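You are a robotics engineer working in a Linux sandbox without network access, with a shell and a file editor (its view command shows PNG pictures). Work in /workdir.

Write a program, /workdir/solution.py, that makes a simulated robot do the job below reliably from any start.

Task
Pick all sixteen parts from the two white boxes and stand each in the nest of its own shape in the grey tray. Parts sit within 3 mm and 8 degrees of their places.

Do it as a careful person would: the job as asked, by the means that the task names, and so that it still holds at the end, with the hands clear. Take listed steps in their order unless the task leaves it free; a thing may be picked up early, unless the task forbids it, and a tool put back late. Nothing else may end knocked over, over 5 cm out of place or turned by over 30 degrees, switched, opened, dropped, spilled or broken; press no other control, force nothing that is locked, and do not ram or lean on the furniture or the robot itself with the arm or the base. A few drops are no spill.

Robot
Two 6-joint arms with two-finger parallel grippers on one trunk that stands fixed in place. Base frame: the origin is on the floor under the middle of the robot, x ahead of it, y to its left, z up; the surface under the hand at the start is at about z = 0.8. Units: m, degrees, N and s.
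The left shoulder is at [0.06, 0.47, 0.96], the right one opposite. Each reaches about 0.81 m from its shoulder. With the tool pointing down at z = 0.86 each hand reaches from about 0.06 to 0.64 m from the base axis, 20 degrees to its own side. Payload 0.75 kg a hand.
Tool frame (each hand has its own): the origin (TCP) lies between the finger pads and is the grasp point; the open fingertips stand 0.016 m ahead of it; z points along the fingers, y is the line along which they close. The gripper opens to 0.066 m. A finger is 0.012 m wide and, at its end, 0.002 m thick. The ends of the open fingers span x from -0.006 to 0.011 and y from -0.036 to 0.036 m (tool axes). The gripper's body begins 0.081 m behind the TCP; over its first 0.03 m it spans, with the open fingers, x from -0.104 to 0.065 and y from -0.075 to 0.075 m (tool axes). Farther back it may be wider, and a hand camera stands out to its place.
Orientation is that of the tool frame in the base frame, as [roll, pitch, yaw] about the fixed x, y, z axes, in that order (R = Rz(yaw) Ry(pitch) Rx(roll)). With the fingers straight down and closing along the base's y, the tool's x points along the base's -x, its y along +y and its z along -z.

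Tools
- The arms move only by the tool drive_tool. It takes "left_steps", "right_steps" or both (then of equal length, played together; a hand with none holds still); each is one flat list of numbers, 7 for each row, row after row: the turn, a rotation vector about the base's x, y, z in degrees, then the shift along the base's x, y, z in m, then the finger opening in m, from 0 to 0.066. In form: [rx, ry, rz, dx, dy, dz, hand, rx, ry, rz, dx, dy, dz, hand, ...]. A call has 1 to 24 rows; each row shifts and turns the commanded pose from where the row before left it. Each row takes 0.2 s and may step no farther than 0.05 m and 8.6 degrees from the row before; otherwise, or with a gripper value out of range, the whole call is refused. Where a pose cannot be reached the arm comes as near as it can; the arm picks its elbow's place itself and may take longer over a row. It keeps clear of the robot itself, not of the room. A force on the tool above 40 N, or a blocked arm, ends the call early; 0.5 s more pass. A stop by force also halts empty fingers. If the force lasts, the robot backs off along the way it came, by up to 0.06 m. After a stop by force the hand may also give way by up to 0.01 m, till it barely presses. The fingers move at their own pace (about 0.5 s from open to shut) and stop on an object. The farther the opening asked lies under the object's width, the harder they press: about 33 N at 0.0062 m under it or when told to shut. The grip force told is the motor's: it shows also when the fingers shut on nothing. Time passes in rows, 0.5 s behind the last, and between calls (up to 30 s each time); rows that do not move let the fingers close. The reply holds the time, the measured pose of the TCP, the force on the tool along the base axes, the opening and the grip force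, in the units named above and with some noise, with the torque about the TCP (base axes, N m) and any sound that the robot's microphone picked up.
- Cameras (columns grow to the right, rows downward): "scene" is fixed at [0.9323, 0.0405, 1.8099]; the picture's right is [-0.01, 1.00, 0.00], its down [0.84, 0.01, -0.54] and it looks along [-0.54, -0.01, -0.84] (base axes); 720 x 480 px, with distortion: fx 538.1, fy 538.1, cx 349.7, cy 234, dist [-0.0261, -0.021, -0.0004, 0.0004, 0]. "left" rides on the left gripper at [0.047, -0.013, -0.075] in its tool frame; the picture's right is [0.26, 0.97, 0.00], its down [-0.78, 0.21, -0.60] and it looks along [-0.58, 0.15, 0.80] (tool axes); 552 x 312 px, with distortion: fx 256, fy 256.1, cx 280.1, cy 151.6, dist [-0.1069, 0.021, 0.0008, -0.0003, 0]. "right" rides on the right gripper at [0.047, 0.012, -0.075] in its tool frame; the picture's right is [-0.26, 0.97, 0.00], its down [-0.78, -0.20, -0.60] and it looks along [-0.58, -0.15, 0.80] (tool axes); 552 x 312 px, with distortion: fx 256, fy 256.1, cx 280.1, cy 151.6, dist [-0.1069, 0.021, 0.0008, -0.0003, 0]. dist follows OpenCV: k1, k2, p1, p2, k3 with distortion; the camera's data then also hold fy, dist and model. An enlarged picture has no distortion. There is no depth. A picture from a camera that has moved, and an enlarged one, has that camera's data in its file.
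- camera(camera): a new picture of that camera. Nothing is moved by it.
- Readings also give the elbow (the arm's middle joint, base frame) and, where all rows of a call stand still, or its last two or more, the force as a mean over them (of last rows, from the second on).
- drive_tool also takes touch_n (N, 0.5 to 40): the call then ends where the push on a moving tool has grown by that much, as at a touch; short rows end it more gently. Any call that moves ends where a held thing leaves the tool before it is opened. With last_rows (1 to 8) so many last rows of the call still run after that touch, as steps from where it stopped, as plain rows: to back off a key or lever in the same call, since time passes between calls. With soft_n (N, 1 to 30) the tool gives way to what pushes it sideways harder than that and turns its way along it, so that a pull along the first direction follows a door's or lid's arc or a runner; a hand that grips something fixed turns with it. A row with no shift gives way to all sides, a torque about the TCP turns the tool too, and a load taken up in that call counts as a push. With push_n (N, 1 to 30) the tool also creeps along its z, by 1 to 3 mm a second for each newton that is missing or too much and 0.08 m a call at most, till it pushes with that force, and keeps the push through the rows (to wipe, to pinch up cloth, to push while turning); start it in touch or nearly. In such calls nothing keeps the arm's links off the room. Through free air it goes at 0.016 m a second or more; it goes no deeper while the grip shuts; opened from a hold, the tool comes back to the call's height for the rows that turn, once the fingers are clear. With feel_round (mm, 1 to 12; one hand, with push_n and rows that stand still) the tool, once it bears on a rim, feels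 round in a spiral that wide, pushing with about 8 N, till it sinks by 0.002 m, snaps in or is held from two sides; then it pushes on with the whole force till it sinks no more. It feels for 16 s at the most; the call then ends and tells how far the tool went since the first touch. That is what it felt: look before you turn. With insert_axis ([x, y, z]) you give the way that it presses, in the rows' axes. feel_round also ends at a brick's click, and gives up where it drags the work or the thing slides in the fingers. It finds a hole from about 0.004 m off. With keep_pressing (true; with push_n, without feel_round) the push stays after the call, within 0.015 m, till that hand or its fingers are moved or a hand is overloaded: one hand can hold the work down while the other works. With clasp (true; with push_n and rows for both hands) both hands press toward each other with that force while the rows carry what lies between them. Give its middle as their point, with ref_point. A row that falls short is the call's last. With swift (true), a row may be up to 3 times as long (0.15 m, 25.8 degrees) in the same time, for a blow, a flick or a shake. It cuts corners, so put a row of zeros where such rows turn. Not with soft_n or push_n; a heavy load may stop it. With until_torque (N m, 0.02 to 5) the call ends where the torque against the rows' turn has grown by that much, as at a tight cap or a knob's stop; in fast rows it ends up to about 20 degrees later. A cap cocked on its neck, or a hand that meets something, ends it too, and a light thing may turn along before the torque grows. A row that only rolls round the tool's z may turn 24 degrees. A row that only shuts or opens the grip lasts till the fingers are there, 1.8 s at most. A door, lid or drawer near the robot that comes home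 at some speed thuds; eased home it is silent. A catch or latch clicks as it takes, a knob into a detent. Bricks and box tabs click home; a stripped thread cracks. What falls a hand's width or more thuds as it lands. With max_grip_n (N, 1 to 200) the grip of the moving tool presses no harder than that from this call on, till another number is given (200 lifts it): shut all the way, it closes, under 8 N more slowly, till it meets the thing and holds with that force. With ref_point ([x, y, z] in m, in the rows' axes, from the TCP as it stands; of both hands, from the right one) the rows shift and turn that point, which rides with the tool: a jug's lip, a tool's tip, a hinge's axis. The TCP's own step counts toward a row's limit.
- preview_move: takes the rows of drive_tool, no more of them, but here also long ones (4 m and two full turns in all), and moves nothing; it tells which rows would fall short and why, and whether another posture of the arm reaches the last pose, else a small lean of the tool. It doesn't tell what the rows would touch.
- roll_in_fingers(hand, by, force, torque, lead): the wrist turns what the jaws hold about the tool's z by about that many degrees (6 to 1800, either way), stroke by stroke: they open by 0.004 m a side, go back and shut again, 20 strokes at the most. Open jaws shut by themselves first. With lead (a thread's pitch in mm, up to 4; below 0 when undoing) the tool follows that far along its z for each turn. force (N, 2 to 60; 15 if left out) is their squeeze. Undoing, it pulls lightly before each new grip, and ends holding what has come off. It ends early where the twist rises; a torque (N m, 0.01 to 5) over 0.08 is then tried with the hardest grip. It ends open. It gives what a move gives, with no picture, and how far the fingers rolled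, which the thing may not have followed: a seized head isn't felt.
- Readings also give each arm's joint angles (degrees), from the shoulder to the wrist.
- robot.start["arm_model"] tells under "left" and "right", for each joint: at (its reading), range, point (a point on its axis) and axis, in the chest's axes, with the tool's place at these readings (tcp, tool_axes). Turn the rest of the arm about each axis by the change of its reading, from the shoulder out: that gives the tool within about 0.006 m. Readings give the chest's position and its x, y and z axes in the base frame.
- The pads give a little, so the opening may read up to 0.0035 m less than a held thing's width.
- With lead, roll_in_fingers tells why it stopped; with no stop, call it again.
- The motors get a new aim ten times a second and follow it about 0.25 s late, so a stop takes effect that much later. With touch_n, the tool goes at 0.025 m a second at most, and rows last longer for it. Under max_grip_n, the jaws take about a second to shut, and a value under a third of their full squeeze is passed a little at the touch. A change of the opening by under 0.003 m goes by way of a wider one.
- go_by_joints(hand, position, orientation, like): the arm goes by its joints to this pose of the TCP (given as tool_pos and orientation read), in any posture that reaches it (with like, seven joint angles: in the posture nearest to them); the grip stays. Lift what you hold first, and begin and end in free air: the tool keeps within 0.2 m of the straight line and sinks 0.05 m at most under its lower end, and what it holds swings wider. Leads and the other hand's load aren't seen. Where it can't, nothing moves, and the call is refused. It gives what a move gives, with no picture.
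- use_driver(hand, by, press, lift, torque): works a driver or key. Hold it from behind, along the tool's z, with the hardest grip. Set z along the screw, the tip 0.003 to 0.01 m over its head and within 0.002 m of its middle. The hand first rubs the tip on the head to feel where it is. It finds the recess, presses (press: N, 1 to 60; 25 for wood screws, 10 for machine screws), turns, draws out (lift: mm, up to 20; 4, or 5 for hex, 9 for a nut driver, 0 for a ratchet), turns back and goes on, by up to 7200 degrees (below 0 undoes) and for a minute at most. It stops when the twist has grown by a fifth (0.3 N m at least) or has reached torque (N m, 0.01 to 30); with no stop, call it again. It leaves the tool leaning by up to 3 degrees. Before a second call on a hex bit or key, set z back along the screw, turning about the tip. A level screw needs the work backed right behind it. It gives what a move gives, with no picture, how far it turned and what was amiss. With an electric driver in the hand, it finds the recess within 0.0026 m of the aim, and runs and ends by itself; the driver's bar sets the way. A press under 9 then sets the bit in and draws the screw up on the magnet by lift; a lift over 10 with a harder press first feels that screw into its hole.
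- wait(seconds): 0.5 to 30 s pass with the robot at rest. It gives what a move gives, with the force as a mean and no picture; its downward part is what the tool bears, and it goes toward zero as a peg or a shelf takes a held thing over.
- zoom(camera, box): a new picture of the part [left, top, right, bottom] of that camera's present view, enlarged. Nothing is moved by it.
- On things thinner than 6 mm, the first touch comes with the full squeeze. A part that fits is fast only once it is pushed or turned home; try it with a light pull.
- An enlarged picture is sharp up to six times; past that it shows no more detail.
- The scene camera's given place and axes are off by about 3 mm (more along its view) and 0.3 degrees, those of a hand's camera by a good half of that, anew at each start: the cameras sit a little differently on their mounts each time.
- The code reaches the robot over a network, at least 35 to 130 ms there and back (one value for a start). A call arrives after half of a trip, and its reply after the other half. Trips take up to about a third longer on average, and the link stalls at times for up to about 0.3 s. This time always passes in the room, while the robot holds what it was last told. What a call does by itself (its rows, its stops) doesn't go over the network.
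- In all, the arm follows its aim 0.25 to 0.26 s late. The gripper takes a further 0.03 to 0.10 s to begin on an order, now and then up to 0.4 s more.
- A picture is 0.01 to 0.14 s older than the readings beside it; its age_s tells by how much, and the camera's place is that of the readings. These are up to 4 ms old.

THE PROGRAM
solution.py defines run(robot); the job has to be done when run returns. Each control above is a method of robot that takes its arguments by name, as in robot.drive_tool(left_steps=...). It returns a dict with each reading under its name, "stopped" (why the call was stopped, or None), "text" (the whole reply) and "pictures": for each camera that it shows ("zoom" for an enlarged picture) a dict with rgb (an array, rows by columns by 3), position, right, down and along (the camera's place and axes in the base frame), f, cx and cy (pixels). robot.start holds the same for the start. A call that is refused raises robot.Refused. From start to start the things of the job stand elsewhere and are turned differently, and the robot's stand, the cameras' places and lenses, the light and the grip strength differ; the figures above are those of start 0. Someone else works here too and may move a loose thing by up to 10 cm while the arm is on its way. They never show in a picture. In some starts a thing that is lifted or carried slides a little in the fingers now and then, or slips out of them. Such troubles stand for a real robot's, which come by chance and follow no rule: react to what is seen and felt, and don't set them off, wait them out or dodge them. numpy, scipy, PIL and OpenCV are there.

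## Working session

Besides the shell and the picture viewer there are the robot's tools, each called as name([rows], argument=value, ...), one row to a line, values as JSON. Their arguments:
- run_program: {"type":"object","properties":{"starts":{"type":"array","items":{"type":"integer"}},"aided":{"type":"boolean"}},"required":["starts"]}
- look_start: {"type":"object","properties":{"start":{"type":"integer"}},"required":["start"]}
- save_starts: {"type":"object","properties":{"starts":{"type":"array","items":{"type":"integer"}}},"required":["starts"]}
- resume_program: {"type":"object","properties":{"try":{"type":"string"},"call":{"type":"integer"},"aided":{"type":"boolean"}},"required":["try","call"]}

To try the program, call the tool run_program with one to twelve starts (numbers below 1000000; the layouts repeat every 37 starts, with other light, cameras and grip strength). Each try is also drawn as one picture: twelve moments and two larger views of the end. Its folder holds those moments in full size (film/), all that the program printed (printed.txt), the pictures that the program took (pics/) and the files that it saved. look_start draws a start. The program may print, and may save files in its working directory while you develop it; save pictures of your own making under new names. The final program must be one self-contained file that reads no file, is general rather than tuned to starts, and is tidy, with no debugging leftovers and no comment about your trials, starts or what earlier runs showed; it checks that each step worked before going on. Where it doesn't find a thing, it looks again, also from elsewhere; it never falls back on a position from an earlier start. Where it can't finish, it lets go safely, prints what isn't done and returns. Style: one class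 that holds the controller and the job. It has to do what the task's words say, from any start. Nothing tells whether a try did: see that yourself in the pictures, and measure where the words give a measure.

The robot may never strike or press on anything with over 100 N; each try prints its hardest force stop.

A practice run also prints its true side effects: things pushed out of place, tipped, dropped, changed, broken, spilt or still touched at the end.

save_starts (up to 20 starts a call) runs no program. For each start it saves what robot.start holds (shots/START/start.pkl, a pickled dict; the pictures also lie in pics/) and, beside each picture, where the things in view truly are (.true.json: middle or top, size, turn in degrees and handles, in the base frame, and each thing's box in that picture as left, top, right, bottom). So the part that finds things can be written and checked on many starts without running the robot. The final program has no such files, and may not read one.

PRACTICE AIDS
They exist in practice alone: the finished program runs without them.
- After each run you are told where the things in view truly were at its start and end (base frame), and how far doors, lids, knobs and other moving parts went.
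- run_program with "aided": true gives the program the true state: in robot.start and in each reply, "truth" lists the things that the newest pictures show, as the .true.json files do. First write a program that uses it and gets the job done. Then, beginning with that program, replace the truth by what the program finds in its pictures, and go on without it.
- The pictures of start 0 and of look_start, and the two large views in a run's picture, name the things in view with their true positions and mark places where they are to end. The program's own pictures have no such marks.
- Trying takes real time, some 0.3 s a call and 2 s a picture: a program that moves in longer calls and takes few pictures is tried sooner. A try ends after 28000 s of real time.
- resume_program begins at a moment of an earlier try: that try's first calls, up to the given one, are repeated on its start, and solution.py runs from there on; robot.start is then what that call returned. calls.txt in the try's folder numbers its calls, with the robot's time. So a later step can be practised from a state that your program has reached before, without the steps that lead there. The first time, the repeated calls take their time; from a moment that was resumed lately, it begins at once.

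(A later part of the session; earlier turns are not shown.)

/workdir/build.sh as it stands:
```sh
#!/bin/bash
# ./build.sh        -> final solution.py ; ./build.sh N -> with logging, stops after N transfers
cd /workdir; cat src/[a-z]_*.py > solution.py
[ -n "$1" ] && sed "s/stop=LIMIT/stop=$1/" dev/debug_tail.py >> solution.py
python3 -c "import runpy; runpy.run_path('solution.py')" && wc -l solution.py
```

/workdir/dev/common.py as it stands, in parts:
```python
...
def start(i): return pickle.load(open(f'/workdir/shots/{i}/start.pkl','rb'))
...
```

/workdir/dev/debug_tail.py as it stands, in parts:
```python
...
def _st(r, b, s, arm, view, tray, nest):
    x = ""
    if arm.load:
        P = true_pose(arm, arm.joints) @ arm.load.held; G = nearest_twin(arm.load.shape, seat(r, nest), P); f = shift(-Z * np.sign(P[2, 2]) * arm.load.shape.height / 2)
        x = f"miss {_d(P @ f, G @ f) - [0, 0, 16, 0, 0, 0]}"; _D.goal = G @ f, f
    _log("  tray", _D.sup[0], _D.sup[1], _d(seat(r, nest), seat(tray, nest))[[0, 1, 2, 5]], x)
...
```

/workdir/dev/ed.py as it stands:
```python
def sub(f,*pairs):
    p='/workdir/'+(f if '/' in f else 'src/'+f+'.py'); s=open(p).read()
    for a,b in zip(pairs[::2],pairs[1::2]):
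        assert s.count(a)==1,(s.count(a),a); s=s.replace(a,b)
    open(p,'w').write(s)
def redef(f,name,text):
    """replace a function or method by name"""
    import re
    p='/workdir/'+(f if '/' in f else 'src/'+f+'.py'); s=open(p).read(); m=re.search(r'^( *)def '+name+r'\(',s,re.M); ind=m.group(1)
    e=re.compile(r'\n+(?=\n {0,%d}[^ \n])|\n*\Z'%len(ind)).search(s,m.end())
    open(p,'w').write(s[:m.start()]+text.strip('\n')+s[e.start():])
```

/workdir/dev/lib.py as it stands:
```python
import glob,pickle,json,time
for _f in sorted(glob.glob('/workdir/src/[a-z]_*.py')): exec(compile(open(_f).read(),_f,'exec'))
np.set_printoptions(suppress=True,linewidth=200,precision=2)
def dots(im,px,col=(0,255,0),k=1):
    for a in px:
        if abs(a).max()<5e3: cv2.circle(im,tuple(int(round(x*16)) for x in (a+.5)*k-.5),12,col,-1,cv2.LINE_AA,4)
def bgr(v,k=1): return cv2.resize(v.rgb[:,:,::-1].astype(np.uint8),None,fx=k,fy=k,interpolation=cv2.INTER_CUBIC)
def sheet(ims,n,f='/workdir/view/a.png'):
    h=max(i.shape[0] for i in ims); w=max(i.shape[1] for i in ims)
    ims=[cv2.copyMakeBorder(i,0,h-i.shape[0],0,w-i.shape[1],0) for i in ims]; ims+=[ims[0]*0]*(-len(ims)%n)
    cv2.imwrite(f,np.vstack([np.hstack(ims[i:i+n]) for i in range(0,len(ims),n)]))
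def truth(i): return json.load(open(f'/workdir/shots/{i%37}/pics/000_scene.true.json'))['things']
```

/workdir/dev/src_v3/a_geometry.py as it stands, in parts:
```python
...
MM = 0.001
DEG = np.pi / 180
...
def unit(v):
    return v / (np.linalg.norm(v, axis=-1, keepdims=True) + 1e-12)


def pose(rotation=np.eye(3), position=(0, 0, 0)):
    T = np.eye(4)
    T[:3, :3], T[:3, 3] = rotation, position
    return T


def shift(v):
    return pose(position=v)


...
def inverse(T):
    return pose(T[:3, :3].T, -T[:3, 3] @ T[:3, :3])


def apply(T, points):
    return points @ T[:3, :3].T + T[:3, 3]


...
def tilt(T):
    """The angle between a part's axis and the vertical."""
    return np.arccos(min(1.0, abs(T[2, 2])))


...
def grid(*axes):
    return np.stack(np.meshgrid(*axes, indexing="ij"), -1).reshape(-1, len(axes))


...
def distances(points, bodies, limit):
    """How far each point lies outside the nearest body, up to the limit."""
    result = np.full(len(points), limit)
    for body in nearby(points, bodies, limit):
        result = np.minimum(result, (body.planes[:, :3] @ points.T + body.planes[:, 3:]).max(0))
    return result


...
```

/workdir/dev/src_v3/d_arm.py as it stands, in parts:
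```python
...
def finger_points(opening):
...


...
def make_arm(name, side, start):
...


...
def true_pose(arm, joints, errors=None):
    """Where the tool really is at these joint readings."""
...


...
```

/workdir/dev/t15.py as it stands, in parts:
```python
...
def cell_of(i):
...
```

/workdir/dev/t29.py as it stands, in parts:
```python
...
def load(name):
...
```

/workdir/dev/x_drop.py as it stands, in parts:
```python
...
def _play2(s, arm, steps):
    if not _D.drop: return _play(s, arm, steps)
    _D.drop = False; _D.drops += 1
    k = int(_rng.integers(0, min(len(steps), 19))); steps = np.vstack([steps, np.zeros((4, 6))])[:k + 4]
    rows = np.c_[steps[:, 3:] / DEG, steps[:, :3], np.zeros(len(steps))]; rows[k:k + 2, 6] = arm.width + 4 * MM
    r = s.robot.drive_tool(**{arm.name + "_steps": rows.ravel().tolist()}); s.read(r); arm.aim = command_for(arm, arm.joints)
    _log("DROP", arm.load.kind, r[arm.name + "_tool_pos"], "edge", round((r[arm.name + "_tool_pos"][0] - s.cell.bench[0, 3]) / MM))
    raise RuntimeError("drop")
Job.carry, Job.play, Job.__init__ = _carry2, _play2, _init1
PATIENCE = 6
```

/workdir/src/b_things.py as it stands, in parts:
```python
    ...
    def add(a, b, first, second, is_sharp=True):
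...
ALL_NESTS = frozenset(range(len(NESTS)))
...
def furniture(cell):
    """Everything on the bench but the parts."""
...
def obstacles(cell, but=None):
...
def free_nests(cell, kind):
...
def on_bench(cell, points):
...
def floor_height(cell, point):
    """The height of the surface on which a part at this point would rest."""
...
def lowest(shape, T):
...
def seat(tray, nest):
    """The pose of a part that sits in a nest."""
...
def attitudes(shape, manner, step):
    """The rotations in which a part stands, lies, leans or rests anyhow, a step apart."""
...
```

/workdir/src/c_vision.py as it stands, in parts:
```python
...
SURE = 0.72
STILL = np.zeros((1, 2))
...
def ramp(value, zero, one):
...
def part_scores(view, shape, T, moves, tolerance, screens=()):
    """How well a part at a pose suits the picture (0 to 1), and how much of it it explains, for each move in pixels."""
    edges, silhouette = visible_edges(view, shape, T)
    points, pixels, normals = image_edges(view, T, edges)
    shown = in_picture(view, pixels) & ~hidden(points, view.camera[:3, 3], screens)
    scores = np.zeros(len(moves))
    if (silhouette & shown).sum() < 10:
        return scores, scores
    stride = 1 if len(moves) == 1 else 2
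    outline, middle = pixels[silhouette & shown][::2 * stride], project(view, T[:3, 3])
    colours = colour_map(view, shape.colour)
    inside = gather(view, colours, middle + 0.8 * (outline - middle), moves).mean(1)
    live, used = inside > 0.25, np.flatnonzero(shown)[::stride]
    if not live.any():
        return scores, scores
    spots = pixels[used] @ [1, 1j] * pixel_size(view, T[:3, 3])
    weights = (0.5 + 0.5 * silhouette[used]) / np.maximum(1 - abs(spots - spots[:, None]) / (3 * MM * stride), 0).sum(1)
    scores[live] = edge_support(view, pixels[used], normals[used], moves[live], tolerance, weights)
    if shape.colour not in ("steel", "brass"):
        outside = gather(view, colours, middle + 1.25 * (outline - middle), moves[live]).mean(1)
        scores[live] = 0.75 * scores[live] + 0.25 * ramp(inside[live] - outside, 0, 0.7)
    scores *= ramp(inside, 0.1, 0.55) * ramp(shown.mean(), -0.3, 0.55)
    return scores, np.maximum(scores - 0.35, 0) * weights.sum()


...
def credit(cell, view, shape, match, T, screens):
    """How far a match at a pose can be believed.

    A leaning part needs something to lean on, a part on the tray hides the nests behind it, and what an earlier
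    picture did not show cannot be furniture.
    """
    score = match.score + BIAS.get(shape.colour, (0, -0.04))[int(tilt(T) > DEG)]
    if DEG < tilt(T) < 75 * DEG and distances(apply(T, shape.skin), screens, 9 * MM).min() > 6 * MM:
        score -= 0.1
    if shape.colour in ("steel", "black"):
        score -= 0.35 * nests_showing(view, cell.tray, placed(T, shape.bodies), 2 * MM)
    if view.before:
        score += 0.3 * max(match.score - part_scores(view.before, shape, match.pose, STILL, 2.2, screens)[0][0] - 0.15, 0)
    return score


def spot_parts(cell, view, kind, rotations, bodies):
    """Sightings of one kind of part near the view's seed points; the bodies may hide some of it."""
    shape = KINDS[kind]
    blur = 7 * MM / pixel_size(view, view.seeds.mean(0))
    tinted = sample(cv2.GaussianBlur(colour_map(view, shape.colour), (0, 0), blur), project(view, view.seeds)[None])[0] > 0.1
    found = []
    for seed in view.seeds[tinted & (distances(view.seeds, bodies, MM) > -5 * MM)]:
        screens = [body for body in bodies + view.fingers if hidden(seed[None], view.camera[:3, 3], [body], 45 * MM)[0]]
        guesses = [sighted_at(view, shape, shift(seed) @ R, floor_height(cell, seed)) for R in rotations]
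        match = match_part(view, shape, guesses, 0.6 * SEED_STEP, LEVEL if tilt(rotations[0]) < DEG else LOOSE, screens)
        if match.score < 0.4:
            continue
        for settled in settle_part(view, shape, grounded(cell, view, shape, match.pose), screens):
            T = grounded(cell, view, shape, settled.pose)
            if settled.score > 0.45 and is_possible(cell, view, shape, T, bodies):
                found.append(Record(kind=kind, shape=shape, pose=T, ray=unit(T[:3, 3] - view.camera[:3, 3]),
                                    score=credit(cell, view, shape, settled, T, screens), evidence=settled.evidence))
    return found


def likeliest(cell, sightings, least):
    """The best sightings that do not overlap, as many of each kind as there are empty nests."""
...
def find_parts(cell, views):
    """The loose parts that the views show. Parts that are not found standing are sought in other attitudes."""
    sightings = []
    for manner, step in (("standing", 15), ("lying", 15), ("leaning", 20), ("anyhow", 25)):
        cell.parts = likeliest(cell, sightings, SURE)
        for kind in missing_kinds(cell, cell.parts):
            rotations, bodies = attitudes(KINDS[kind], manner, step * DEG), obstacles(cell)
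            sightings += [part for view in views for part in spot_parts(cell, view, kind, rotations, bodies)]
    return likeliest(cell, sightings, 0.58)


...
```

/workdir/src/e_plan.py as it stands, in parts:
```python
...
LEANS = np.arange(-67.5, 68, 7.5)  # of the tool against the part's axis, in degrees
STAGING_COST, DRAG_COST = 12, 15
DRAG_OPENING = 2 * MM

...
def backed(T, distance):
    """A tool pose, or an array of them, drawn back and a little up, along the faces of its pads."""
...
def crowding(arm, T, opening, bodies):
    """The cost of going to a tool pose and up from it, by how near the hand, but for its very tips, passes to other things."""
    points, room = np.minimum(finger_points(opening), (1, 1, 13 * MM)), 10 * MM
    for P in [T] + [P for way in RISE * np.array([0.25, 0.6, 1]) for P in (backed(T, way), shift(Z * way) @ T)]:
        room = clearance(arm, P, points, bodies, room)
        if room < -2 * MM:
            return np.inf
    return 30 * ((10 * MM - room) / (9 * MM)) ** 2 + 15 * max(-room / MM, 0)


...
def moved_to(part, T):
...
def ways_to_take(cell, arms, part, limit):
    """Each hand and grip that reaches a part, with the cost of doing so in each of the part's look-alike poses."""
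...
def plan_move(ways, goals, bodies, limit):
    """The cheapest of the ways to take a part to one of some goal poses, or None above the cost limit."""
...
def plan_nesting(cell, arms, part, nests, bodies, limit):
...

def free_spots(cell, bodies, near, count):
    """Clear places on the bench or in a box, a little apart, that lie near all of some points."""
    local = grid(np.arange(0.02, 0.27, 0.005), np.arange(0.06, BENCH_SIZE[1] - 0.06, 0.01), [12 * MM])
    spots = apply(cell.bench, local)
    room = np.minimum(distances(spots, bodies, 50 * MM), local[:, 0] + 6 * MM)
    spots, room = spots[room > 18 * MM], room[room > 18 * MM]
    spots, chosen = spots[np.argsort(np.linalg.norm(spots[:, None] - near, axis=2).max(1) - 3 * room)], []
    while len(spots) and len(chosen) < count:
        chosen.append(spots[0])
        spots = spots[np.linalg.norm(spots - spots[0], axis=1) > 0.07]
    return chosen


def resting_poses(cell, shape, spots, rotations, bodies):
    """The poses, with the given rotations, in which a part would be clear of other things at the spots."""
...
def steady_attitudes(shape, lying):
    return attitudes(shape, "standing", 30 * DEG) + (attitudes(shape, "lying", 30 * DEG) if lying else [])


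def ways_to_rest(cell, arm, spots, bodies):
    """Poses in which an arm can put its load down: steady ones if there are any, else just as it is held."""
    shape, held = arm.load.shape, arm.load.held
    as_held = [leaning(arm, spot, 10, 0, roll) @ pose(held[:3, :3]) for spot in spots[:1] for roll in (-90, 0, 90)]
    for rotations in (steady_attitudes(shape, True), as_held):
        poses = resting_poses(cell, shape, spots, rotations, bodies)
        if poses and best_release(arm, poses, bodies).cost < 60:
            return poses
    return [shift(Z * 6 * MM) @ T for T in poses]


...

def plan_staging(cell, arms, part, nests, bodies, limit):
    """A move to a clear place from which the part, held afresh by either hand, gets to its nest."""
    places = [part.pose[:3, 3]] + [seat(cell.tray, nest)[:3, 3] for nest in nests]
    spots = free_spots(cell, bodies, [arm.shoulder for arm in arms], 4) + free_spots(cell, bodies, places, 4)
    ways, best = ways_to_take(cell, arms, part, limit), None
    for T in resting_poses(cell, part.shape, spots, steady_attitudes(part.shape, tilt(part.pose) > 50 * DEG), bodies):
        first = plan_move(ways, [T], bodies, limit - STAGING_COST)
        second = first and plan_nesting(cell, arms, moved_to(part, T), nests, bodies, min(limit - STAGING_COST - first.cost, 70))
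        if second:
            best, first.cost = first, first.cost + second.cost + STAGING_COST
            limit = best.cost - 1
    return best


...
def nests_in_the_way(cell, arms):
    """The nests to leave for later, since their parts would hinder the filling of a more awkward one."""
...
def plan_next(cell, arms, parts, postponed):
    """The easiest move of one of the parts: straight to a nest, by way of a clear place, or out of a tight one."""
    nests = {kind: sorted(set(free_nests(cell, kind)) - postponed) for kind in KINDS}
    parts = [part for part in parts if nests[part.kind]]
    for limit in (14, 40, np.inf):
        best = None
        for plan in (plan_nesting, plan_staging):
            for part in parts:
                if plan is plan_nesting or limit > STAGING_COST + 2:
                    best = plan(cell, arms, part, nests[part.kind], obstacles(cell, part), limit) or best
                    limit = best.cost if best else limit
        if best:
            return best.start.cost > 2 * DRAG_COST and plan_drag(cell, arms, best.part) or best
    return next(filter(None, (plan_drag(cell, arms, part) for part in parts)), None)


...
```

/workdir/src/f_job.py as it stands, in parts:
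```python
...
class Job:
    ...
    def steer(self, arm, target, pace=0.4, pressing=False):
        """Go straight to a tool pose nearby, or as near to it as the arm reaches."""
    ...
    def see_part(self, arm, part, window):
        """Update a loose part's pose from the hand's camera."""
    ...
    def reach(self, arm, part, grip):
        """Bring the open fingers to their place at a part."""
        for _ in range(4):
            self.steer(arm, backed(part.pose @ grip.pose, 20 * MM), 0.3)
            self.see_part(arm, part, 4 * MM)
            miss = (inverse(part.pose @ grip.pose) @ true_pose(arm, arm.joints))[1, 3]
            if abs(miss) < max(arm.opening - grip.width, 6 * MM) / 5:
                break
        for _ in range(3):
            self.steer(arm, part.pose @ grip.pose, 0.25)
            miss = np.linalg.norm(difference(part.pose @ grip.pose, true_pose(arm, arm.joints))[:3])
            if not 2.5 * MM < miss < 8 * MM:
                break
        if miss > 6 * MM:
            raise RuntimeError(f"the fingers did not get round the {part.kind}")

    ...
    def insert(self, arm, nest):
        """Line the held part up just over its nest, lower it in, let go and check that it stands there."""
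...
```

View /workdir/view/a.png

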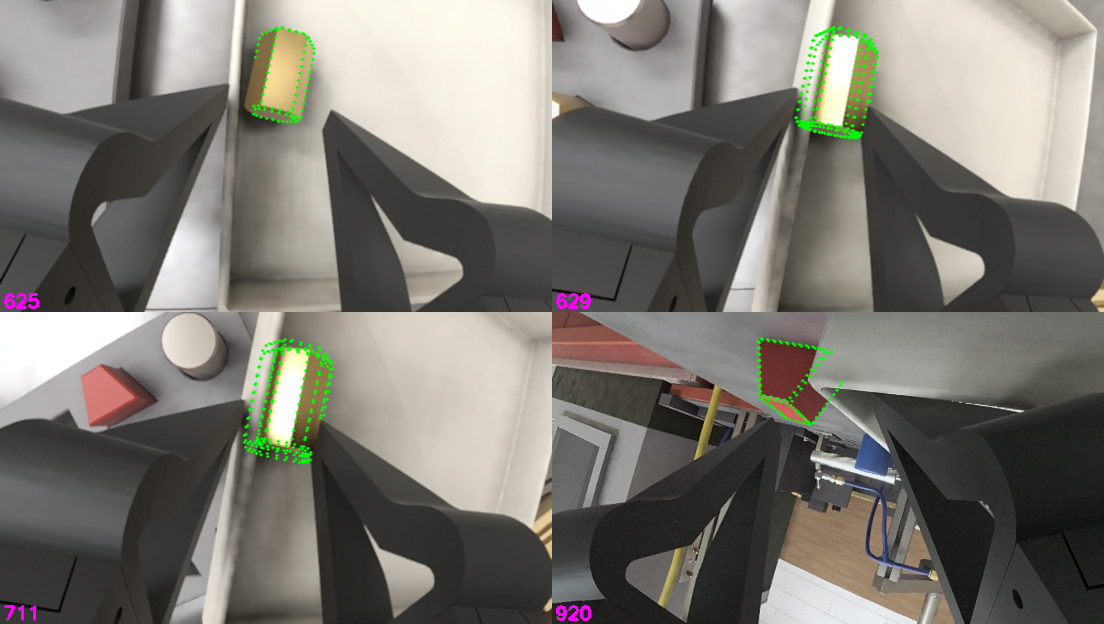

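```bash
cd /workdir && export OMP_NUM_THREADS=1 && python3 - <<'E'
import sys; sys.path.insert(0,'dev')
from ed import *
sub('e_plan','''STAGING_COST, DRAG_COST = 12, 15
''','''STAGING_COST, EDGE_COST, DRAG_COST = 12, 16, 15  # of putting a part down on its way, of doing so at the bench's edge, of a drag
UPRIGHT_COST = 45  # what it may take to get a part that stands in the open to its nest
''','''    points, room = np.minimum(finger_points(opening), (1, 1, 13 * MM)), 10 * MM
''','''    between = grid((-2 * MM, 8 * MM), np.linspace(-0.5, 0.5, 31) * opening, (4 * MM, 14 * MM))
    if distances(apply(T, between), bodies, MM).min() < -0.5 * MM:
        return np.inf
    points, room = np.minimum(finger_points(opening), (1, 1, 13 * MM)), 10 * MM
''','''def free_spots(cell, bodies, near, count):
    """Clear places on the bench or in a box, a little apart, that lie near all of some points."""
    local = grid(np.arange(0.02, 0.27, 0.005),''','''def free_spots(cell, bodies, near, count, margin=0.07):
    """Clear places on the bench or in a box, a margin from its edge and a little apart, that lie near all of some points."""
    local = grid(np.arange(margin, 0.27, 0.005),''')
redef('e_plan','plan_staging','''
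def cost_from(cell, arms, part, T, nests, bodies, limit):
    """The cost of getting a part from a pose to its nest. One that is lying now may be stood up on the way."""
    moved = moved_to(part, T)
    move = plan_nesting(cell, arms, moved, nests, bodies, min(limit, 70))
    if move or not is_lying(part.pose):
        return move.cost if move else np.inf
    if not is_lying(T):
        return UPRIGHT_COST
    limit = min(limit - STAGING_COST - UPRIGHT_COST, 40)
    upright = resting_poses(cell, part.shape, [T[:3, 3]], steady_attitudes(part.shape, False), bodies)
    move = plan_move(ways_to_take(cell, arms, moved, limit), upright, bodies, limit)
    return move.cost + STAGING_COST + UPRIGHT_COST if move else np.inf


def plan_staging(cell, arms, part, nests, bodies, limit):
    """A move to a clear place from which the part, held afresh by either hand, gets to its nest."""
    places, shoulders = [part.pose[:3, 3]] + [seat(cell.tray, nest)[:3, 3] for nest in nests], [arm.shoulder for arm in arms]
    spots = (free_spots(cell, bodies, shoulders, 3) + free_spots(cell, bodies, shoulders, 4, margin=0.02)
             + free_spots(cell, bodies, places, 2) + free_spots(cell, bodies, places[:1], 2))
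    ways, best = ways_to_take(cell, arms, part, limit), None
    for lying in {False, is_lying(part.pose)}:
        for T in resting_poses(cell, part.shape, spots, steady_attitudes(part.shape, lying), bodies):
            toll = STAGING_COST + EDGE_COST * ramp((inverse(cell.bench) @ T)[0, 3], 0.065, 0.03)
            move = plan_move(ways, [T], bodies, limit - toll)
            if move:
                move.cost += toll + cost_from(cell, arms, part, T, nests, bodies, limit - toll - move.cost)
                if move.cost < limit:
                    best, limit = move, move.cost - 1
    return best
''')
sub('e_plan','''    return attitudes(shape, "standing", 30 * DEG) + (attitudes(shape, "lying", 30 * DEG) if lying else [])
''','''    return attitudes(shape, "lying" if lying else "standing", 30 * DEG)


def is_lying(T):
    return tilt(T) > 50 * DEG
''','for rotations in (steady_attitudes(shape, True), as_held):','for rotations in (steady_attitudes(shape, False), steady_attitudes(shape, True), as_held):',
'for limit in (14, 40, np.inf):','for limit in (14, 45, np.inf):')
sub('f_job','''            self.steer(arm, backed(part.pose @ grip.pose, 20 * MM), 0.3)
            self.see_part(arm, part, 4 * MM)
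''','''            near = backed(part.pose @ grip.pose, 20 * MM)
            self.steer(arm, near, 0.3)
            if np.linalg.norm((true_pose(arm, arm.joints) - near)[:3, 3]) > 9 * MM:
                raise RuntimeError(f"the way to the {part.kind} is blocked")
            self.see_part(arm, part, 4 * MM)
''')
E
./build.sh 60; cat > dev/t34.py <<'E'
# planner coverage for one dropped part
from t15 import *
def show(m): return f"{m.arm.name[0]}{'D' if m.drag is not None else 'N' if m.nest is not None else 'L' if is_lying(m.end.pose) else 'S'}{m.start.cost:.0f}+{m.end.cost:.0f}"
def case(seed):
    rng=np.random.default_rng(seed); i=seed%37; s,cell=cell_of(i); arms=[make_arm('left',1,s),make_arm('right',-1,s)]
    p=cell.parts[rng.integers(len(cell.parts))]; nest=int(rng.choice(free_nests(cell,p.kind))); cell.parts=[p]; f=rng.random(); cell.filled={n for n in ALL_NESTS-{nest} if rng.random()<f}
    R=attitudes(p.shape,'lying',7*DEG); a,b=p.pose[:3,3].copy(),seat(cell.tray,nest)[:3,3]
    while True:
        c=a+rng.random()*(b-a)+rng.normal(0,.03,3); P=shift(c)@R[rng.integers(len(R))]; z=floor_height(cell,c); P=shift(Z*(z-lowest(p.shape,P)))@P; pts=apply(shift(Z*.001)@P,p.shape.skin)
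        if distances(np.vstack([pts,(pts+P[:3,3])/2]),obstacles(cell,p),.01).min()>0 and on_bench(cell,pts).all(): p.pose=P; return cell,arms,p,nest,z
if __name__=='__main__':
  for seed in (range(int(sys.argv[1]),int(sys.argv[2])) if len(sys.argv)==3 else map(int,sys.argv[1:])):
    cell,arms,p,nest,z=case(seed); t0=time.time(); out=[]; worst=0; at=(apply(inverse(cell.bench),p.pose[:3,3])[:2]/MM).round()
    for k in range(6):
        m=plan_next(cell,arms,cell.parts,set())
        if not m: break
        out.append(show(m)); worst=max(worst,m.start.cost,m.end.cost*(m.drag is None))
        if m.nest is not None: cell.parts=[]; break
        p.pose=m.end.pose
    print(seed,p.kind[:5],at,f'z{z/MM-800:.0f}',*out,'LEFT' if cell.parts else 'HARD' if worst>50 else '',f'{time.time()-t0:.0f}s',flush=True)
E
(timeout 500 python dev/t34.py 0 60 > /tmp/a.txt & timeout 500 python dev/t34.py 60 120 > /tmp/b.txt; wait); cat /tmp/a.txt /tmp/b.txt | wc -l; grep -h "LEFT\|HARD" /tmp/a.txt /tmp/b.txt; head -12 /tmp/a.txt
```

```text
1835 solution.py
119
3 clamp [125. 456.] z22 rN66+8 HARD 10s
17 clamp [103. 675.] z22 lN51+10 HARD 10s
26 clamp [ 67. 594.] z0 rL17+4 lN52+17 HARD 28s
39 feed  [185. 704.] z22 lS63+4 lN1+2 HARD 3s
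50 clamp [190. 638.] z22 lD3+16 lS97+17 lN10+3 HARD 11s
59 clamp [124. 856.] z4 lS62+14 lN1+3 HARD 6s
73 clamp [ 73. 143.] z0 rD0+8 rS98+18 rN3+3 HARD 23s
89 clamp [130. 320.] z4 rN52+17 HARD 14s
0 clamp [215. 551.] z22 lL23+5 lN24+8  7s
1 squar [191. 265.] z4 rN9+21  1s
2 clamp [ 69. 584.] z22 lN18+15  0s
3 clamp [125. 456.] z22 rN66+8 HARD 10s
4 corne [228. 478.] z22 rS11+8 rN0+0  2s
5 corne [174. 524.] z22 rL14+1 rN42+8  15s
6 guide [228. 768.] z22 lN25+12  2s
7 feed  [197. 650.] z22 lS33+17 lN6+3  4s
8 corne [228. 299.] z4 rS31+13 lN2+0  15s
9 guide [238. 529.] z22 lN18+13  0s
10 clamp [180. 887.] z4 lS23+17 lN1+1  16s
11 hex s [107. 847.] z4 lN15+20  1s
```

```bash
cd /workdir && export OMP_NUM_THREADS=1 && python3 - <<'E'
import sys; sys.path.insert(0,'dev')
from ed import *
sub('e_plan','UPRIGHT_COST, 40)','UPRIGHT_COST, 75)')
E
./build.sh 60; cat > dev/t35.py <<'E'
from t15 import *
tot=np.zeros(4,int)
for i in range(int(sys.argv[1]),37,2):
    s,cell=cell_of(i); arms=[make_arm('left',1,s),make_arm('right',-1,s)]; t0=time.time(); out=[]; n=np.zeros(4,int)
    for k in range(40):
        m=cell.parts and (plan_next(cell,arms,cell.parts,nests_in_the_way(cell,arms)) or out.append('|') or plan_next(cell,arms,cell.parts,set()))
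        if not m: break
        e=[(inverse(cell.bench)@x.pose)[0,3]<.045 for x in(m.start,m.end)]; n+=[m.nest is None,e[1] and m.nest is None,e[0],m.nest is not None and tilt(m.end.pose@m.grip.pose)>35*DEG]
        if max(m.start.cost,m.end.cost)>30: out.append(f"{'D' if m.drag is not None else ''}{m.part.kind[:3]}>{m.nest}:{m.start.cost:.0f}+{m.end.cost:.0f}")
        if m.nest is None: m.part.pose=m.end.pose
        else: cell.filled.add(m.nest); cell.parts=[p for p in cell.parts if p is not m.part]
    tot+=n; print(i,n,*out,'LEFT' if cell.parts else '',*[p.kind for p in cell.parts],f'{time.time()-t0:.0f}s',flush=True)
print('staged, at edge, from edge, steep',tot)
E
(timeout 560 python dev/t35.py 0 > /tmp/a.txt & timeout 560 python dev/t35.py 1 > /tmp/b.txt; wait); cat /tmp/a.txt /tmp/b.txt
```

```text
1835 solution.py
0 [1 1 4 0]  20s
2 [1 1 4 1] hex>13:18+43  22s
4 [3 0 4 2]  15s
6 [3 2 5 0]  10s
8 [2 2 6 2]  17s
10 [5 0 2 0]  8s
12 [5 1 4 0] squ>None:34+4  16s
14 [2 1 5 1]  17s
16 [3 2 9 1]  20s
18 [4 0 1 0] squ>None:31+18  16s
20 [5 3 7 0]  60s
22 [4 3 4 1]  11s
24 [5 3 4 3]  36s
26 [3 0 3 1]  20s
28 [1 1 5 0]  8s
30 [3 0 3 0]  25s
32 [1 1 5 3]  13s
34 [1 1 5 1]  10s
36 [2 2 5 3]  16s
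staged, at edge, from edge, steep [54 24 85 19]
1 [4 3 4 0]  18s
3 [3 3 5 1] fee>None:41+7  18s
5 [5 4 8 3]  43s
7 [3 2 8 0]  20s
9 [ 5  5 11  0]  22s
11 [4 4 6 5]  53s
13 [2 2 4 2]  14s
15 [1 1 3 0]  8s
17 [2 2 8 0]  10s
19 [2 2 5 1]  13s
21 [5 3 5 8] cla>14:30+13  82s
23 [8 3 7 1] cla>None:52+18  79s
25 [3 1 5 0]  31s
27 [3 3 6 3] hex>13:31+18  52s
29 [2 2 7 1]  13s
31 [4 4 8 3]  31s
33 [1 1 3 1]  8s
```

```bash
cd /workdir && export OMP_NUM_THREADS=1 && python3 - <<'E'
import sys; sys.path.insert(0,'dev')
from ed import *
sub('e_plan','''    spots = (free_spots(cell, bodies, shoulders, 3) + free_spots(cell, bodies, shoulders, 4, margin=0.02)
             + free_spots(cell, bodies, places, 2) + free_spots(cell, bodies, places[:1], 2))
''','''    spots = free_spots(cell, bodies, shoulders, 3) + free_spots(cell, bodies, shoulders, 4, margin=0.02)
    for near, count in [(places, 1), (places[:1], 2)] + [([box[:3, 3]], 1) for box in cell.boxes]:
        spots += free_spots(cell, bodies, near, count)
''')
sub('c_vision','''    A leaning part needs something to lean on, a part on the tray hides the nests behind it, and what an earlier
    picture did not show cannot be furniture.
''','''    A leaning part needs something to lean on, and a part on the tray hides the nests behind it.
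''','''    if view.before:
        score += 0.3 * max(match.score - part_scores(view.before, shape, match.pose, STILL, 2.2, screens)[0][0] - 0.15, 0)
    return score
''','''    return score


def novelty(view, shape, match, screens):
    """Further credit for what an earlier picture did not show, since it cannot be furniture."""
    earlier = part_scores(view.before, shape, match.pose, STILL, 2.2, screens)[0][0] if view.before else 1
    return 0.3 * max(match.score - earlier - 0.15, 0)
''','''                found.append(Record(kind=kind, shape=shape, pose=T, ray=unit(T[:3, 3] - view.camera[:3, 3]),
                                    score=credit(cell, view, shape, settled, T, screens), evidence=settled.evidence))
''','''                new = novelty(view, shape, settled, screens)
                found.append(Record(kind=kind, shape=shape, pose=T, ray=unit(T[:3, 3] - view.camera[:3, 3]), novelty=new,
                                    score=credit(cell, view, shape, settled, T, screens) + new, evidence=settled.evidence))
''','''        cell.parts = likeliest(cell, sightings, SURE)
''','''        cell.parts = [part for part in likeliest(cell, sightings, SURE) if part.score - 1.5 * part.novelty > SURE]
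''')
E
./build.sh 60; python dev/t15.py 2 27; dev/S 022_start18 480 2000 120
```

```text
1840 solution.py
2 l0 r0 l0 l0 l2 l3 l5 l9 l12 l30 r4 r13 r14 r[feed>None g2 11+6 38/38] l4 r[hex >13 g8 18+43 45/45]  23s
27 l0 r0 r1 l2 l3 l6 r6 r8 l11 l11 l14 l[corn>None g0 0+0 0/0] r15 r[clam>None g0 1+1 15/15] l16 r[feed>None g2 7+4 30/30] l10 r[hex >13 g8 31+18 38/38]  50s
[502 MOVE left guide pin [315.4 317.3] nest None w 18 cost 0 0 lean [0, 0]
[512 DROP guide pin [0.3465, 0.2076, 0.9044] edge 89
[529 SURVEY filled 12 squar 551,-291 t89 s109; clamp 510,-524 t0 s92; guide 371,302 t90 s91; squar 652,-362 t0 s87 MISSI
[529 MOVE right clamp wedge [ 509.8 -524.3] nest None w 26 cost 9 3 lean [30, 30]
[538 DROP clamp wedge [0.5088, -0.5038, 0.8918] edge 252
[555 SURVEY filled 12 clamp 531,-515 t90 s110; squar 550,-291 t89 s109; guide 371,302 t90 s93; squar 652,-362 t0 s87 MIS
[555 MOVE left guide pin [371.5 301.6] nest None w 18 cost 11 16 lean [30, 60]
[570 MOVE right guide pin [ 286.7 -137.3] nest 1 w 18 cost 0 0 lean [0, 0]
[590 MOVE right square block [ 550.5 -290.6] nest None w 26 cost 6 0 lean [1, 0]
[606 MOVE right square block [ 417. -357.8] nest 7 w 26 cost 17 6 lean [53, 38]
[626 MOVE right square block [ 652.2 -362. ] nest 6 w 26 cost 31 26 lean [60, 60]
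[668 FAIL insert the square block has turned too far in the fingers 
[694 SURVEY filled 14 squar 352,-339 t89 s107; clamp 531,-515 t89 s106 MISSING []
[694 MOVE right square block [ 351.7 -338.8] nest None w 26 cost 2 0 lean [1, 0]
[709 MOVE right square block [ 352.3 -347.3] nest 6 w 26 cost 17 8 lean [53, 37]
[770 MOVE right clamp wedge [ 530.6 -515.4] nest None w 0 cost 3 15 lean [28, 28]
[781 FAIL see_part the clamp wedge is not where it was seen 38
[797 SURVEY filled 15 clamp 541,-538 t89 s98 MISSING []
[797 MOVE right clamp wedge [ 541.1 -537.8] nest None w 34 cost 131 18 lean [46, 60]
[799 MOVE right clamp wedge [ 543.8 -539.8] nest None w 0 cost 6 13 lean [28, 28]
[806 FAIL transfer the fingers did not get round the clamp wedge 
[823 SURVEY filled 15 clamp 545,-541 t0 s74 MISSING []
[823 MOVE right clamp wedge [ 545.2 -541.1] nest None w 0 cost 5 0 lean [28, 28]
[826 FAIL see_part the clamp wedge is not where it was seen 41
[843 SURVEY filled 15 clamp 539,-537 t90 s109 MISSING []
[843 MOVE right clamp wedge [ 539.3 -536.8] nest None w 0 cost 3 13 lean [19, 19]
[853 FAIL see_part the clamp wedge is not where it was seen 0
[869 SURVEY filled 15 clamp 522,-550 t90 s111 MISSING []
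[869 MOVE right clamp wedge [ 522.4 -550. ] nest None w 36 cost 26 3 lean [24, 24]
[884 MOVE right clamp wedge [ 455.1 -428.1] nest None w 26 cost 28 18 lean [38, 60]
[902 MOVE right clamp wedge [282. 3.5] nest 14 w 26 cost 1 0 lean [15, 15]
[926 SURVEY filled 16 MISSING []
```

```bash
cd /workdir && dev/L 022_start18 716 745 100 | grep -v steer | sed -E 's/tray.*miss/miss/' | head -42; cat dev/long.py; for r in 019 020 022; do python dev/long.py $r 9; done
```

```text
[718 load 83/86 [-0.6 0.4 0.6 -0.1 0.9 1. ] w 25.00
[719 travel [ 1.1 0.3 1.7 0.2 -0.1 0.2]
[720 load 81/84 [ 0.1 -0. -0. -0. 0.1 -0. ] w 25.00
[720 miss [-1.3 1.4 41.6 0.1 -0.2 0.2]
[722 load 87/90 [-0.1 0. -0. -0. -0.1 0. ] w 25.00
[722 miss [ 1.8 -0.1 2.4 -0.1 -0.3 0.4]
[724 load 86/90 [ 0. -0. 0. 0. 0.1 -0. ] w 25.00
[724 miss [-0.8 -0.8 0.1 0.1 0.3 -0.3]
[726 load 86/89 [-0. 0. -0. -0. -0.1 0. ] w 25.00
[726 miss [ 0.5 -0.3 0.9 -0.1 0.2 0.1]
[727 PRESS [ 4.8 2.5 -3.7 0.4 -0.9 0.4] F [-1.0, -0.2, 13.0]
[729 load 82/86 [ 0.2 0. -0.6 -0. 0.1 -0.2] w 25.00
[729 miss [ 4.8 3. 2.3 0.2 -1.1 0.4]
[731 load 88/87 [-0. 0. -0. -0. -0. -0.] w 25.00
[731 miss [ 1.4 1.5 3.5 0.3 -0.3 0.2]
[733 load 85/84 [-0.1 -0. -0. -0. -0. 0. ] w 25.00
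[733 miss [ 0.9 -0.5 0.6 0.1 0.1 -0.2]
[734 PRESS [ 5.5 0.9 -3.7 0.4 -0.9 -0. ] F [-3.4, -3.8, 14.6]
[736 load 86/88 [ 0.2 -0. 0. 0. 0.1 -0. ] w 25.00
[736 miss [ 6.5 2.8 1.5 0.5 -1.2 0.1]
[738 load 85/86 [-0. -0. -0. 0. -0.1 -0. ] w 25.00
[738 miss [ 0.5 0.3 1.6 0. -0.3 -0.1]
[740 load 85/86 [ 0.1 0. 0. 0. 0.1 -0. ] w 25.00
[740 miss [-0.7 0.3 1.2 -0.1 -0.3 0. ]
[741 PRESS [ 0.5 0.7 -5.8 0.4 -0.9 0.3] F [-4.8, -3.1, 14.9]
[743 load 88/89 [ 0.1 -0.1 0. -0. -0. 0. ] w 25.00
[743 miss [-0.6 0.6 -1.4 0.3 -0.7 0.5]
[745 load 85/85 [-0. -0. -0. 0. -0. -0.] w 25.00
[745 miss [-0.2 -2.8 1.9 0. -0. 0.1]
import sys,glob,re
for f in sorted(glob.glob(f'/workdir/runs/{sys.argv[1]}_*/log.txt')):
    L=open(f).read().split('\n'); idx=[i for i,l in enumerate(L) if 'MOVE' in l]+[len(L)]
    for a,b in zip(idx,idx[1:]):
        n=sum('miss [' in l for l in L[a:b])
        if n>=int(sys.argv[2]): print(f.split('/')[3],a+1,b,n,L[a][:140])
019_start39 177 232 12 [182 286s c72] MOVE left hex spacer [507.5 172.2] nest 10 w 22 cost 0.37 0.37 lean [0, 0] q5 [-26, -26]
019_start58 377 418 10 [394 638s c275] MOVE right feed cam [440.7 -69.9] nest 11 w 25 cost 6.17 7.97 lean [30, 30] q5 [36, 52]
019_start58 461 534 15 [464 727s c282] MOVE right round billet [443.7   0.5] nest 8 w 30 cost 6.02 10.19 lean [30, 30] q5 [11, -23]
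019_start58 549 612 11 [539 832s c340] MOVE left feed cam [440.3 -70.2] nest 15 w 34 cost 27.63 7.78 lean [38, 38] q5 [64, 26]
019_start60 199 259 15 [199 268s c48] MOVE right hex spacer [ 388.4 -330.3] nest 2 w 22 cost 5.24 0.40 lean [0, 0] q5 [-58, -46]
019_start60 583 627 11 [549 746s c97] MOVE right clamp wedge [352.5  -1.8] nest 14 w 26 cost 6.83 9.26 lean [30, 30] q5 [86, 59]
019_start60 677 736 9 [633 863s c126] MOVE left feed cam [351.6 -81.5] nest 15 w 34 cost 8.25 10.89 lean [30, 30] q5 [-46, 55]
019_start65 320 362 10 [314 444s c75] MOVE right square block [ 470.7 -423.6] nest 6 w 26 cost 5.91 0.96 lean [15, 15] q5 [-112, 41]
020_start53 98 148 13 [106 158s c28] MOVE right pusher head [ 358.6 -539.6] nest 3 w 16 cost 0.00 0.01 lean [0, 0] q5 [-28, -33]
020_start53 521 609 17 [465 622s c55] MOVE right square block [ 406.9 -308.9] nest 7 w 26 cost 17.14 6.94 lean [52, 37] q5 [-142, 85]
020_start56 26 65 9 [46 88s c27] MOVE left round billet [427.1 532.7] nest 5 w 30 cost 0.00 0.00 lean [0, 0] q5 [0, 4]
020_start56 260 303 10 [259 386s c73] MOVE left corner stop [512.2 569. ] nest 12 w 30 cost 5.45 6.34 lean [23, 23] q5 [-74, 121]
020_start61 113 152 9 [129 225s c124] MOVE right feed cam [ 560.2 -588.2] nest 11 w 25 cost 1.24 0.23 lean [8, 7] q5 [-110, 23]
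020_start76 372 411 9 [343 485s c67] MOVE left feed cam [392.6   0.3] nest 15 w 25 cost 0.31 2.58 lean [7, 7] q5 [58, -63]
020_start95 446 488 10 [413 614s c86] MOVE left guide pin [679.9 303.9] nest 9 w 18 cost 16.95 6.29 lean [37, 38] q5 [47, -17]
022_start10 26 71 11 [46 95s c31] MOVE left round billet [251.1 327. ] nest 5 w 30 cost 0.00 0.00 lean [0, 0] q5 [6, -4]
022_start13 167 207 9 [165 265s c47] MOVE left guide pin [339.1 330.7] nest 9 w 18 cost 0.88 0.99 lean [15, 15] q5 [-3, 7]
022_start13 526 606 9 [536 925s c933] MOVE right hex spacer [ 710.9 -270.2] nest 13 w 26 cost 21.47 11.54 lean [37, 37] q5 [-134, 100]
022_start15 359 443 18 [378 630s c385] MOVE left pusher head [325.2  27. ] nest 3 w 16 cost 0.07 0.01 lean [3, 0] q5 [-43, -31]
022_start17 424 463 9 [456 774s c791] MOVE left clamp wedge [289.6 -70.5] nest 14 w 26 cost 0.91 1.01 lean [15, 15] q5 [-28, 57]
022_start18 199 250 13 [236 325s c114] MOVE left hex spacer [377.5 428. ] nest 10 w 22 cost 0.24 0.22 lean [7, 7] q5 [-34, -3]
022_start18 319 357 9 [353 493s c160] MOVE left guide pin [322.7 241.9] nest 9 w 18 cost 1.52 2.43 lean [15, 15] q5 [69, 0]
022_start18 608 687 15 [626 926s c264] MOVE right square block [ 652.2 -362. ] nest 6 w 26 cost 31.36 26.39 lean [60, 60] q5 [111, -137]
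022_start18 702 782 21 [709 1036s c286] MOVE right square block [ 352.3 -347.3] nest 6 w 26 cost 17.34 8.39 lean [53, 37] q5 [-149, -81]
```

```bash
cd /workdir && python - <<'E'
import pickle,numpy as np
c=pickle.load(open('runs/022_start18/out.pkl','rb'))[1]
for i in list(range(719,770)):
    for t in c[i][2].get('truth') or []:
        if t['name']=='square block' and t['centre'][1]<-.19 and c[i][0]=='drive_tool': print(i+1,(1000*(np.array(t['centre'])-[.4265,-.2137,.842])).round(),t['tilt'],t['yaw'],end='; ')
E
dev/L 022_start18 745 770 100 | grep "PRESS"; OMP_NUM_THREADS=1 python dev/replay.py 022_start18 726 740 >/dev/null
```

```text
721 [ 2. -0.  5.] 2 -85.0; 723 [-1. -1.  3.] 1 -85.0; 725 [ 1. -1.  4.] 2 -85.0; 727 [ 5.  2. -1.] 3 -85.0; 728 [6. 3. 5.] 4 -85.0; 730 [2. 1. 6.] 4 -85.0; 732 [ 2. -1.  3.] 3 -85.0; 734 [ 6. -0. -1.] 3 -85.0; 735 [7. 2. 4.] 3 -85.0; 737 [ 1. -0.  5.] 2 -85.0; 739 [-1. -0.  4.] 2 -85.0; 741 [-1. -0. -2.] 1 -85.0; 742 [-2. -0.  2.] 1 -85.0; 744 [-1. -4.  5.] 1 -85.0; 746 [-1. -3.  4.] 1 -85.0; 748 [-1. -2.  3.] 1 -85.0; 750 [ 1. -1. -1.] 1 -85.0; 751 [ 2. -0.  5.] 2 -85.0; 753 [ 1. -0.  6.] 1 -85.0; 755 [ 1.  1. -1.] 1 -85.0; 756 [2. 1. 2.] 1 -85.0; 758 [ 2. -0.  4.] 1 -85.0; 760 [5. 2. 0.] 1 -85.0; 761 [5. 2. 5.] 1 -85.0; 763 [-3. -0.  6.] 1 -85.0; 765 [-2. -1. -8.] 1 -85.0; 767 [ -2.  -1. -14.] 1 -85.0; 768 [ -2.  -1. -14.] 0 -85.0; 769 [ -2.  -1. -14.] 0 -85.0; [750 PRESS [ 1.6 0.4 -5.4 0.1 -0.2 0.2] F [-5.1, -2.9, 11.7]
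[755 PRESS [ 1.9 1.7 -5.5 0.3 -0.7 0.2] F [-6.2, -5.2, 15.0]
[760 PRESS [ 5.1 3.4 -3.9 0.7 -0.4 0.2] F [-2.2, -1.6, 11.6]
[765 PRESS [ -2. -0. -12. 0.2 0.1 -0.3] F [-0.2, 1.2, 1.1]
[767 PRESS [ -1. 0.4 -17.5 0.4 -0.2 -0.1] F [-0.5, -0.3, 4.8]
```

View /workdir/view/a.png

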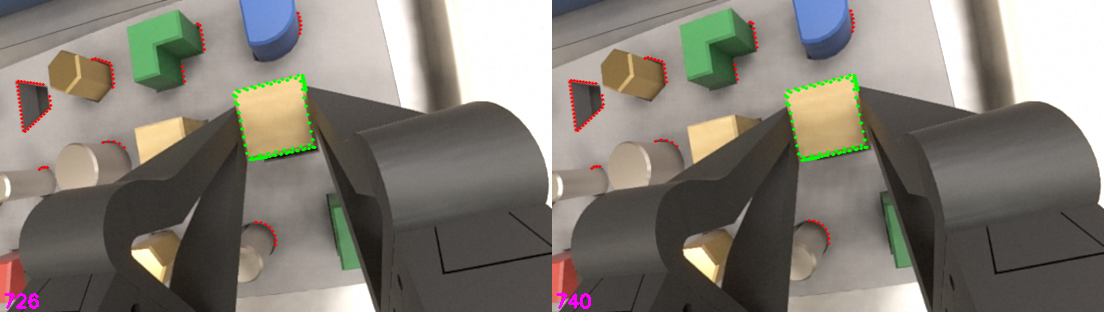

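```bash
cd /workdir && sed -i 's/\[0, 0, 16, 0, 0, 0\]/[0, 0, 13.3, 0, 0, 0]/g' dev/debug_tail.py && sed -i 's/_D.drop = _rng.random() < .*/_D.drop = arm.load.shape.colour in ("steel", "brass") and _rng.random() < 0.4 and _D.drops < 5/; s/k = int(_rng.integers(0, min(len(steps), 19)))/k = int(_rng.integers(1, min(len(steps) + 1, 19)))/; s/PATIENCE = 6/PATIENCE = 5/' dev/x_drop.py && ./build.sh 60 && cat dev/x_drop.py >> solution.py
```

```text
1840 solution.py
```

run_program(starts=[22,27,29,32,33,34], aided=true)

```text
start 22: the simulator could not run this start; take another

start 27: the simulator could not run this start; take another

start 29: the simulator could not run this start; take another

start 32: the simulator could not run this start; take another

start 33: the simulator could not run this start; take another

start 34: the program ran to its end; ended at 982 s after 581 calls; force stops 0; side effects: none; picture: runs/023_start34/film.png
truly, at the start (base frame, m): grey nest tray middle [0.41, -0.04, 0.811], turned -90.0 degrees; hex spacer middle [0.277, -0.324, 0.818], turned -37.0 degrees; hex spacer middle [0.292, 0.016, 0.818], turned -67.0 degrees; hex spacer middle [0.524, 0.062, 0.818], turned 96.0 degrees; round billet middle [0.284, 0.169, 0.819], turned -65.0 degrees; round billet middle [0.501, 0.341, 0.823], turned -51.0 degrees; guide pin middle [0.494, 0.199, 0.825], turned 29.0 degrees; guide pin middle [0.378, 0.405, 0.821], turned 53.0 degrees; square block middle [0.468, -0.379, 0.824], turned -95.0 degrees; square block middle [0.384, -0.33, 0.824], turned 62.0 degrees; corner stop middle [0.398, 0.257, 0.822], turned 154.0 degrees; corner stop middle [0.593, -0.235, 0.818], turned -63.0 degrees; clamp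 wedge middle [0.505, 0.26, 0.822], turned -130.0 degrees; clamp wedge middle [0.284, -0.168, 0.818], turned 1.0 degrees; feed cam middle [0.323, -0.382, 0.822], turned 139.0 degrees; feed cam middle [0.357, -0.513, 0.818], turned 70.0 degrees
truly, at the end (base frame, m): grey nest tray middle [0.41, -0.04, 0.811], turned -90.0 degrees; hex spacer middle [0.354, -0.068, 0.826], turned -29.0 degrees; hex spacer middle [0.409, 0.072, 0.826], turned -120.0 degrees; hex spacer middle [0.466, -0.041, 0.826], turned 60.0 degrees; round billet middle [0.354, 0.1, 0.827], turned -56.0 degrees; round billet middle [0.41, -0.039, 0.827], turned 130.0 degrees; guide pin middle [0.353, -0.124, 0.829], turned 18.0 degrees; guide pin middle [0.411, 0.016, 0.829], turned 2.0 degrees; square block middle [0.411, -0.096, 0.828], turned -90.0 degrees; square block middle [0.41, -0.152, 0.828], turned 0.0 degrees; corner stop middle [0.464, -0.098, 0.826], turned -180.0 degrees; corner stop middle [0.356, -0.183, 0.826], turned -90.0 degrees; clamp wedge middle [0.466, 0.015, 0.826], turned 179.0 degrees; clamp wedge middle [0.353, 0.044, 0.826], turned 90.0 degrees; feed cam middle [0.47, 0.071, 0.826], turned -91.0 degrees; feed cam middle [0.466, -0.156, 0.826], turned -179.0 degrees
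Looking again, because the square block is not seen standing in its nest.
Looking again, because drop.
Looking again, because drop.
Looking again, because drop.
Looking again, because drop.
Looking again, because drop.
All sixteen parts stand in their nests.
```

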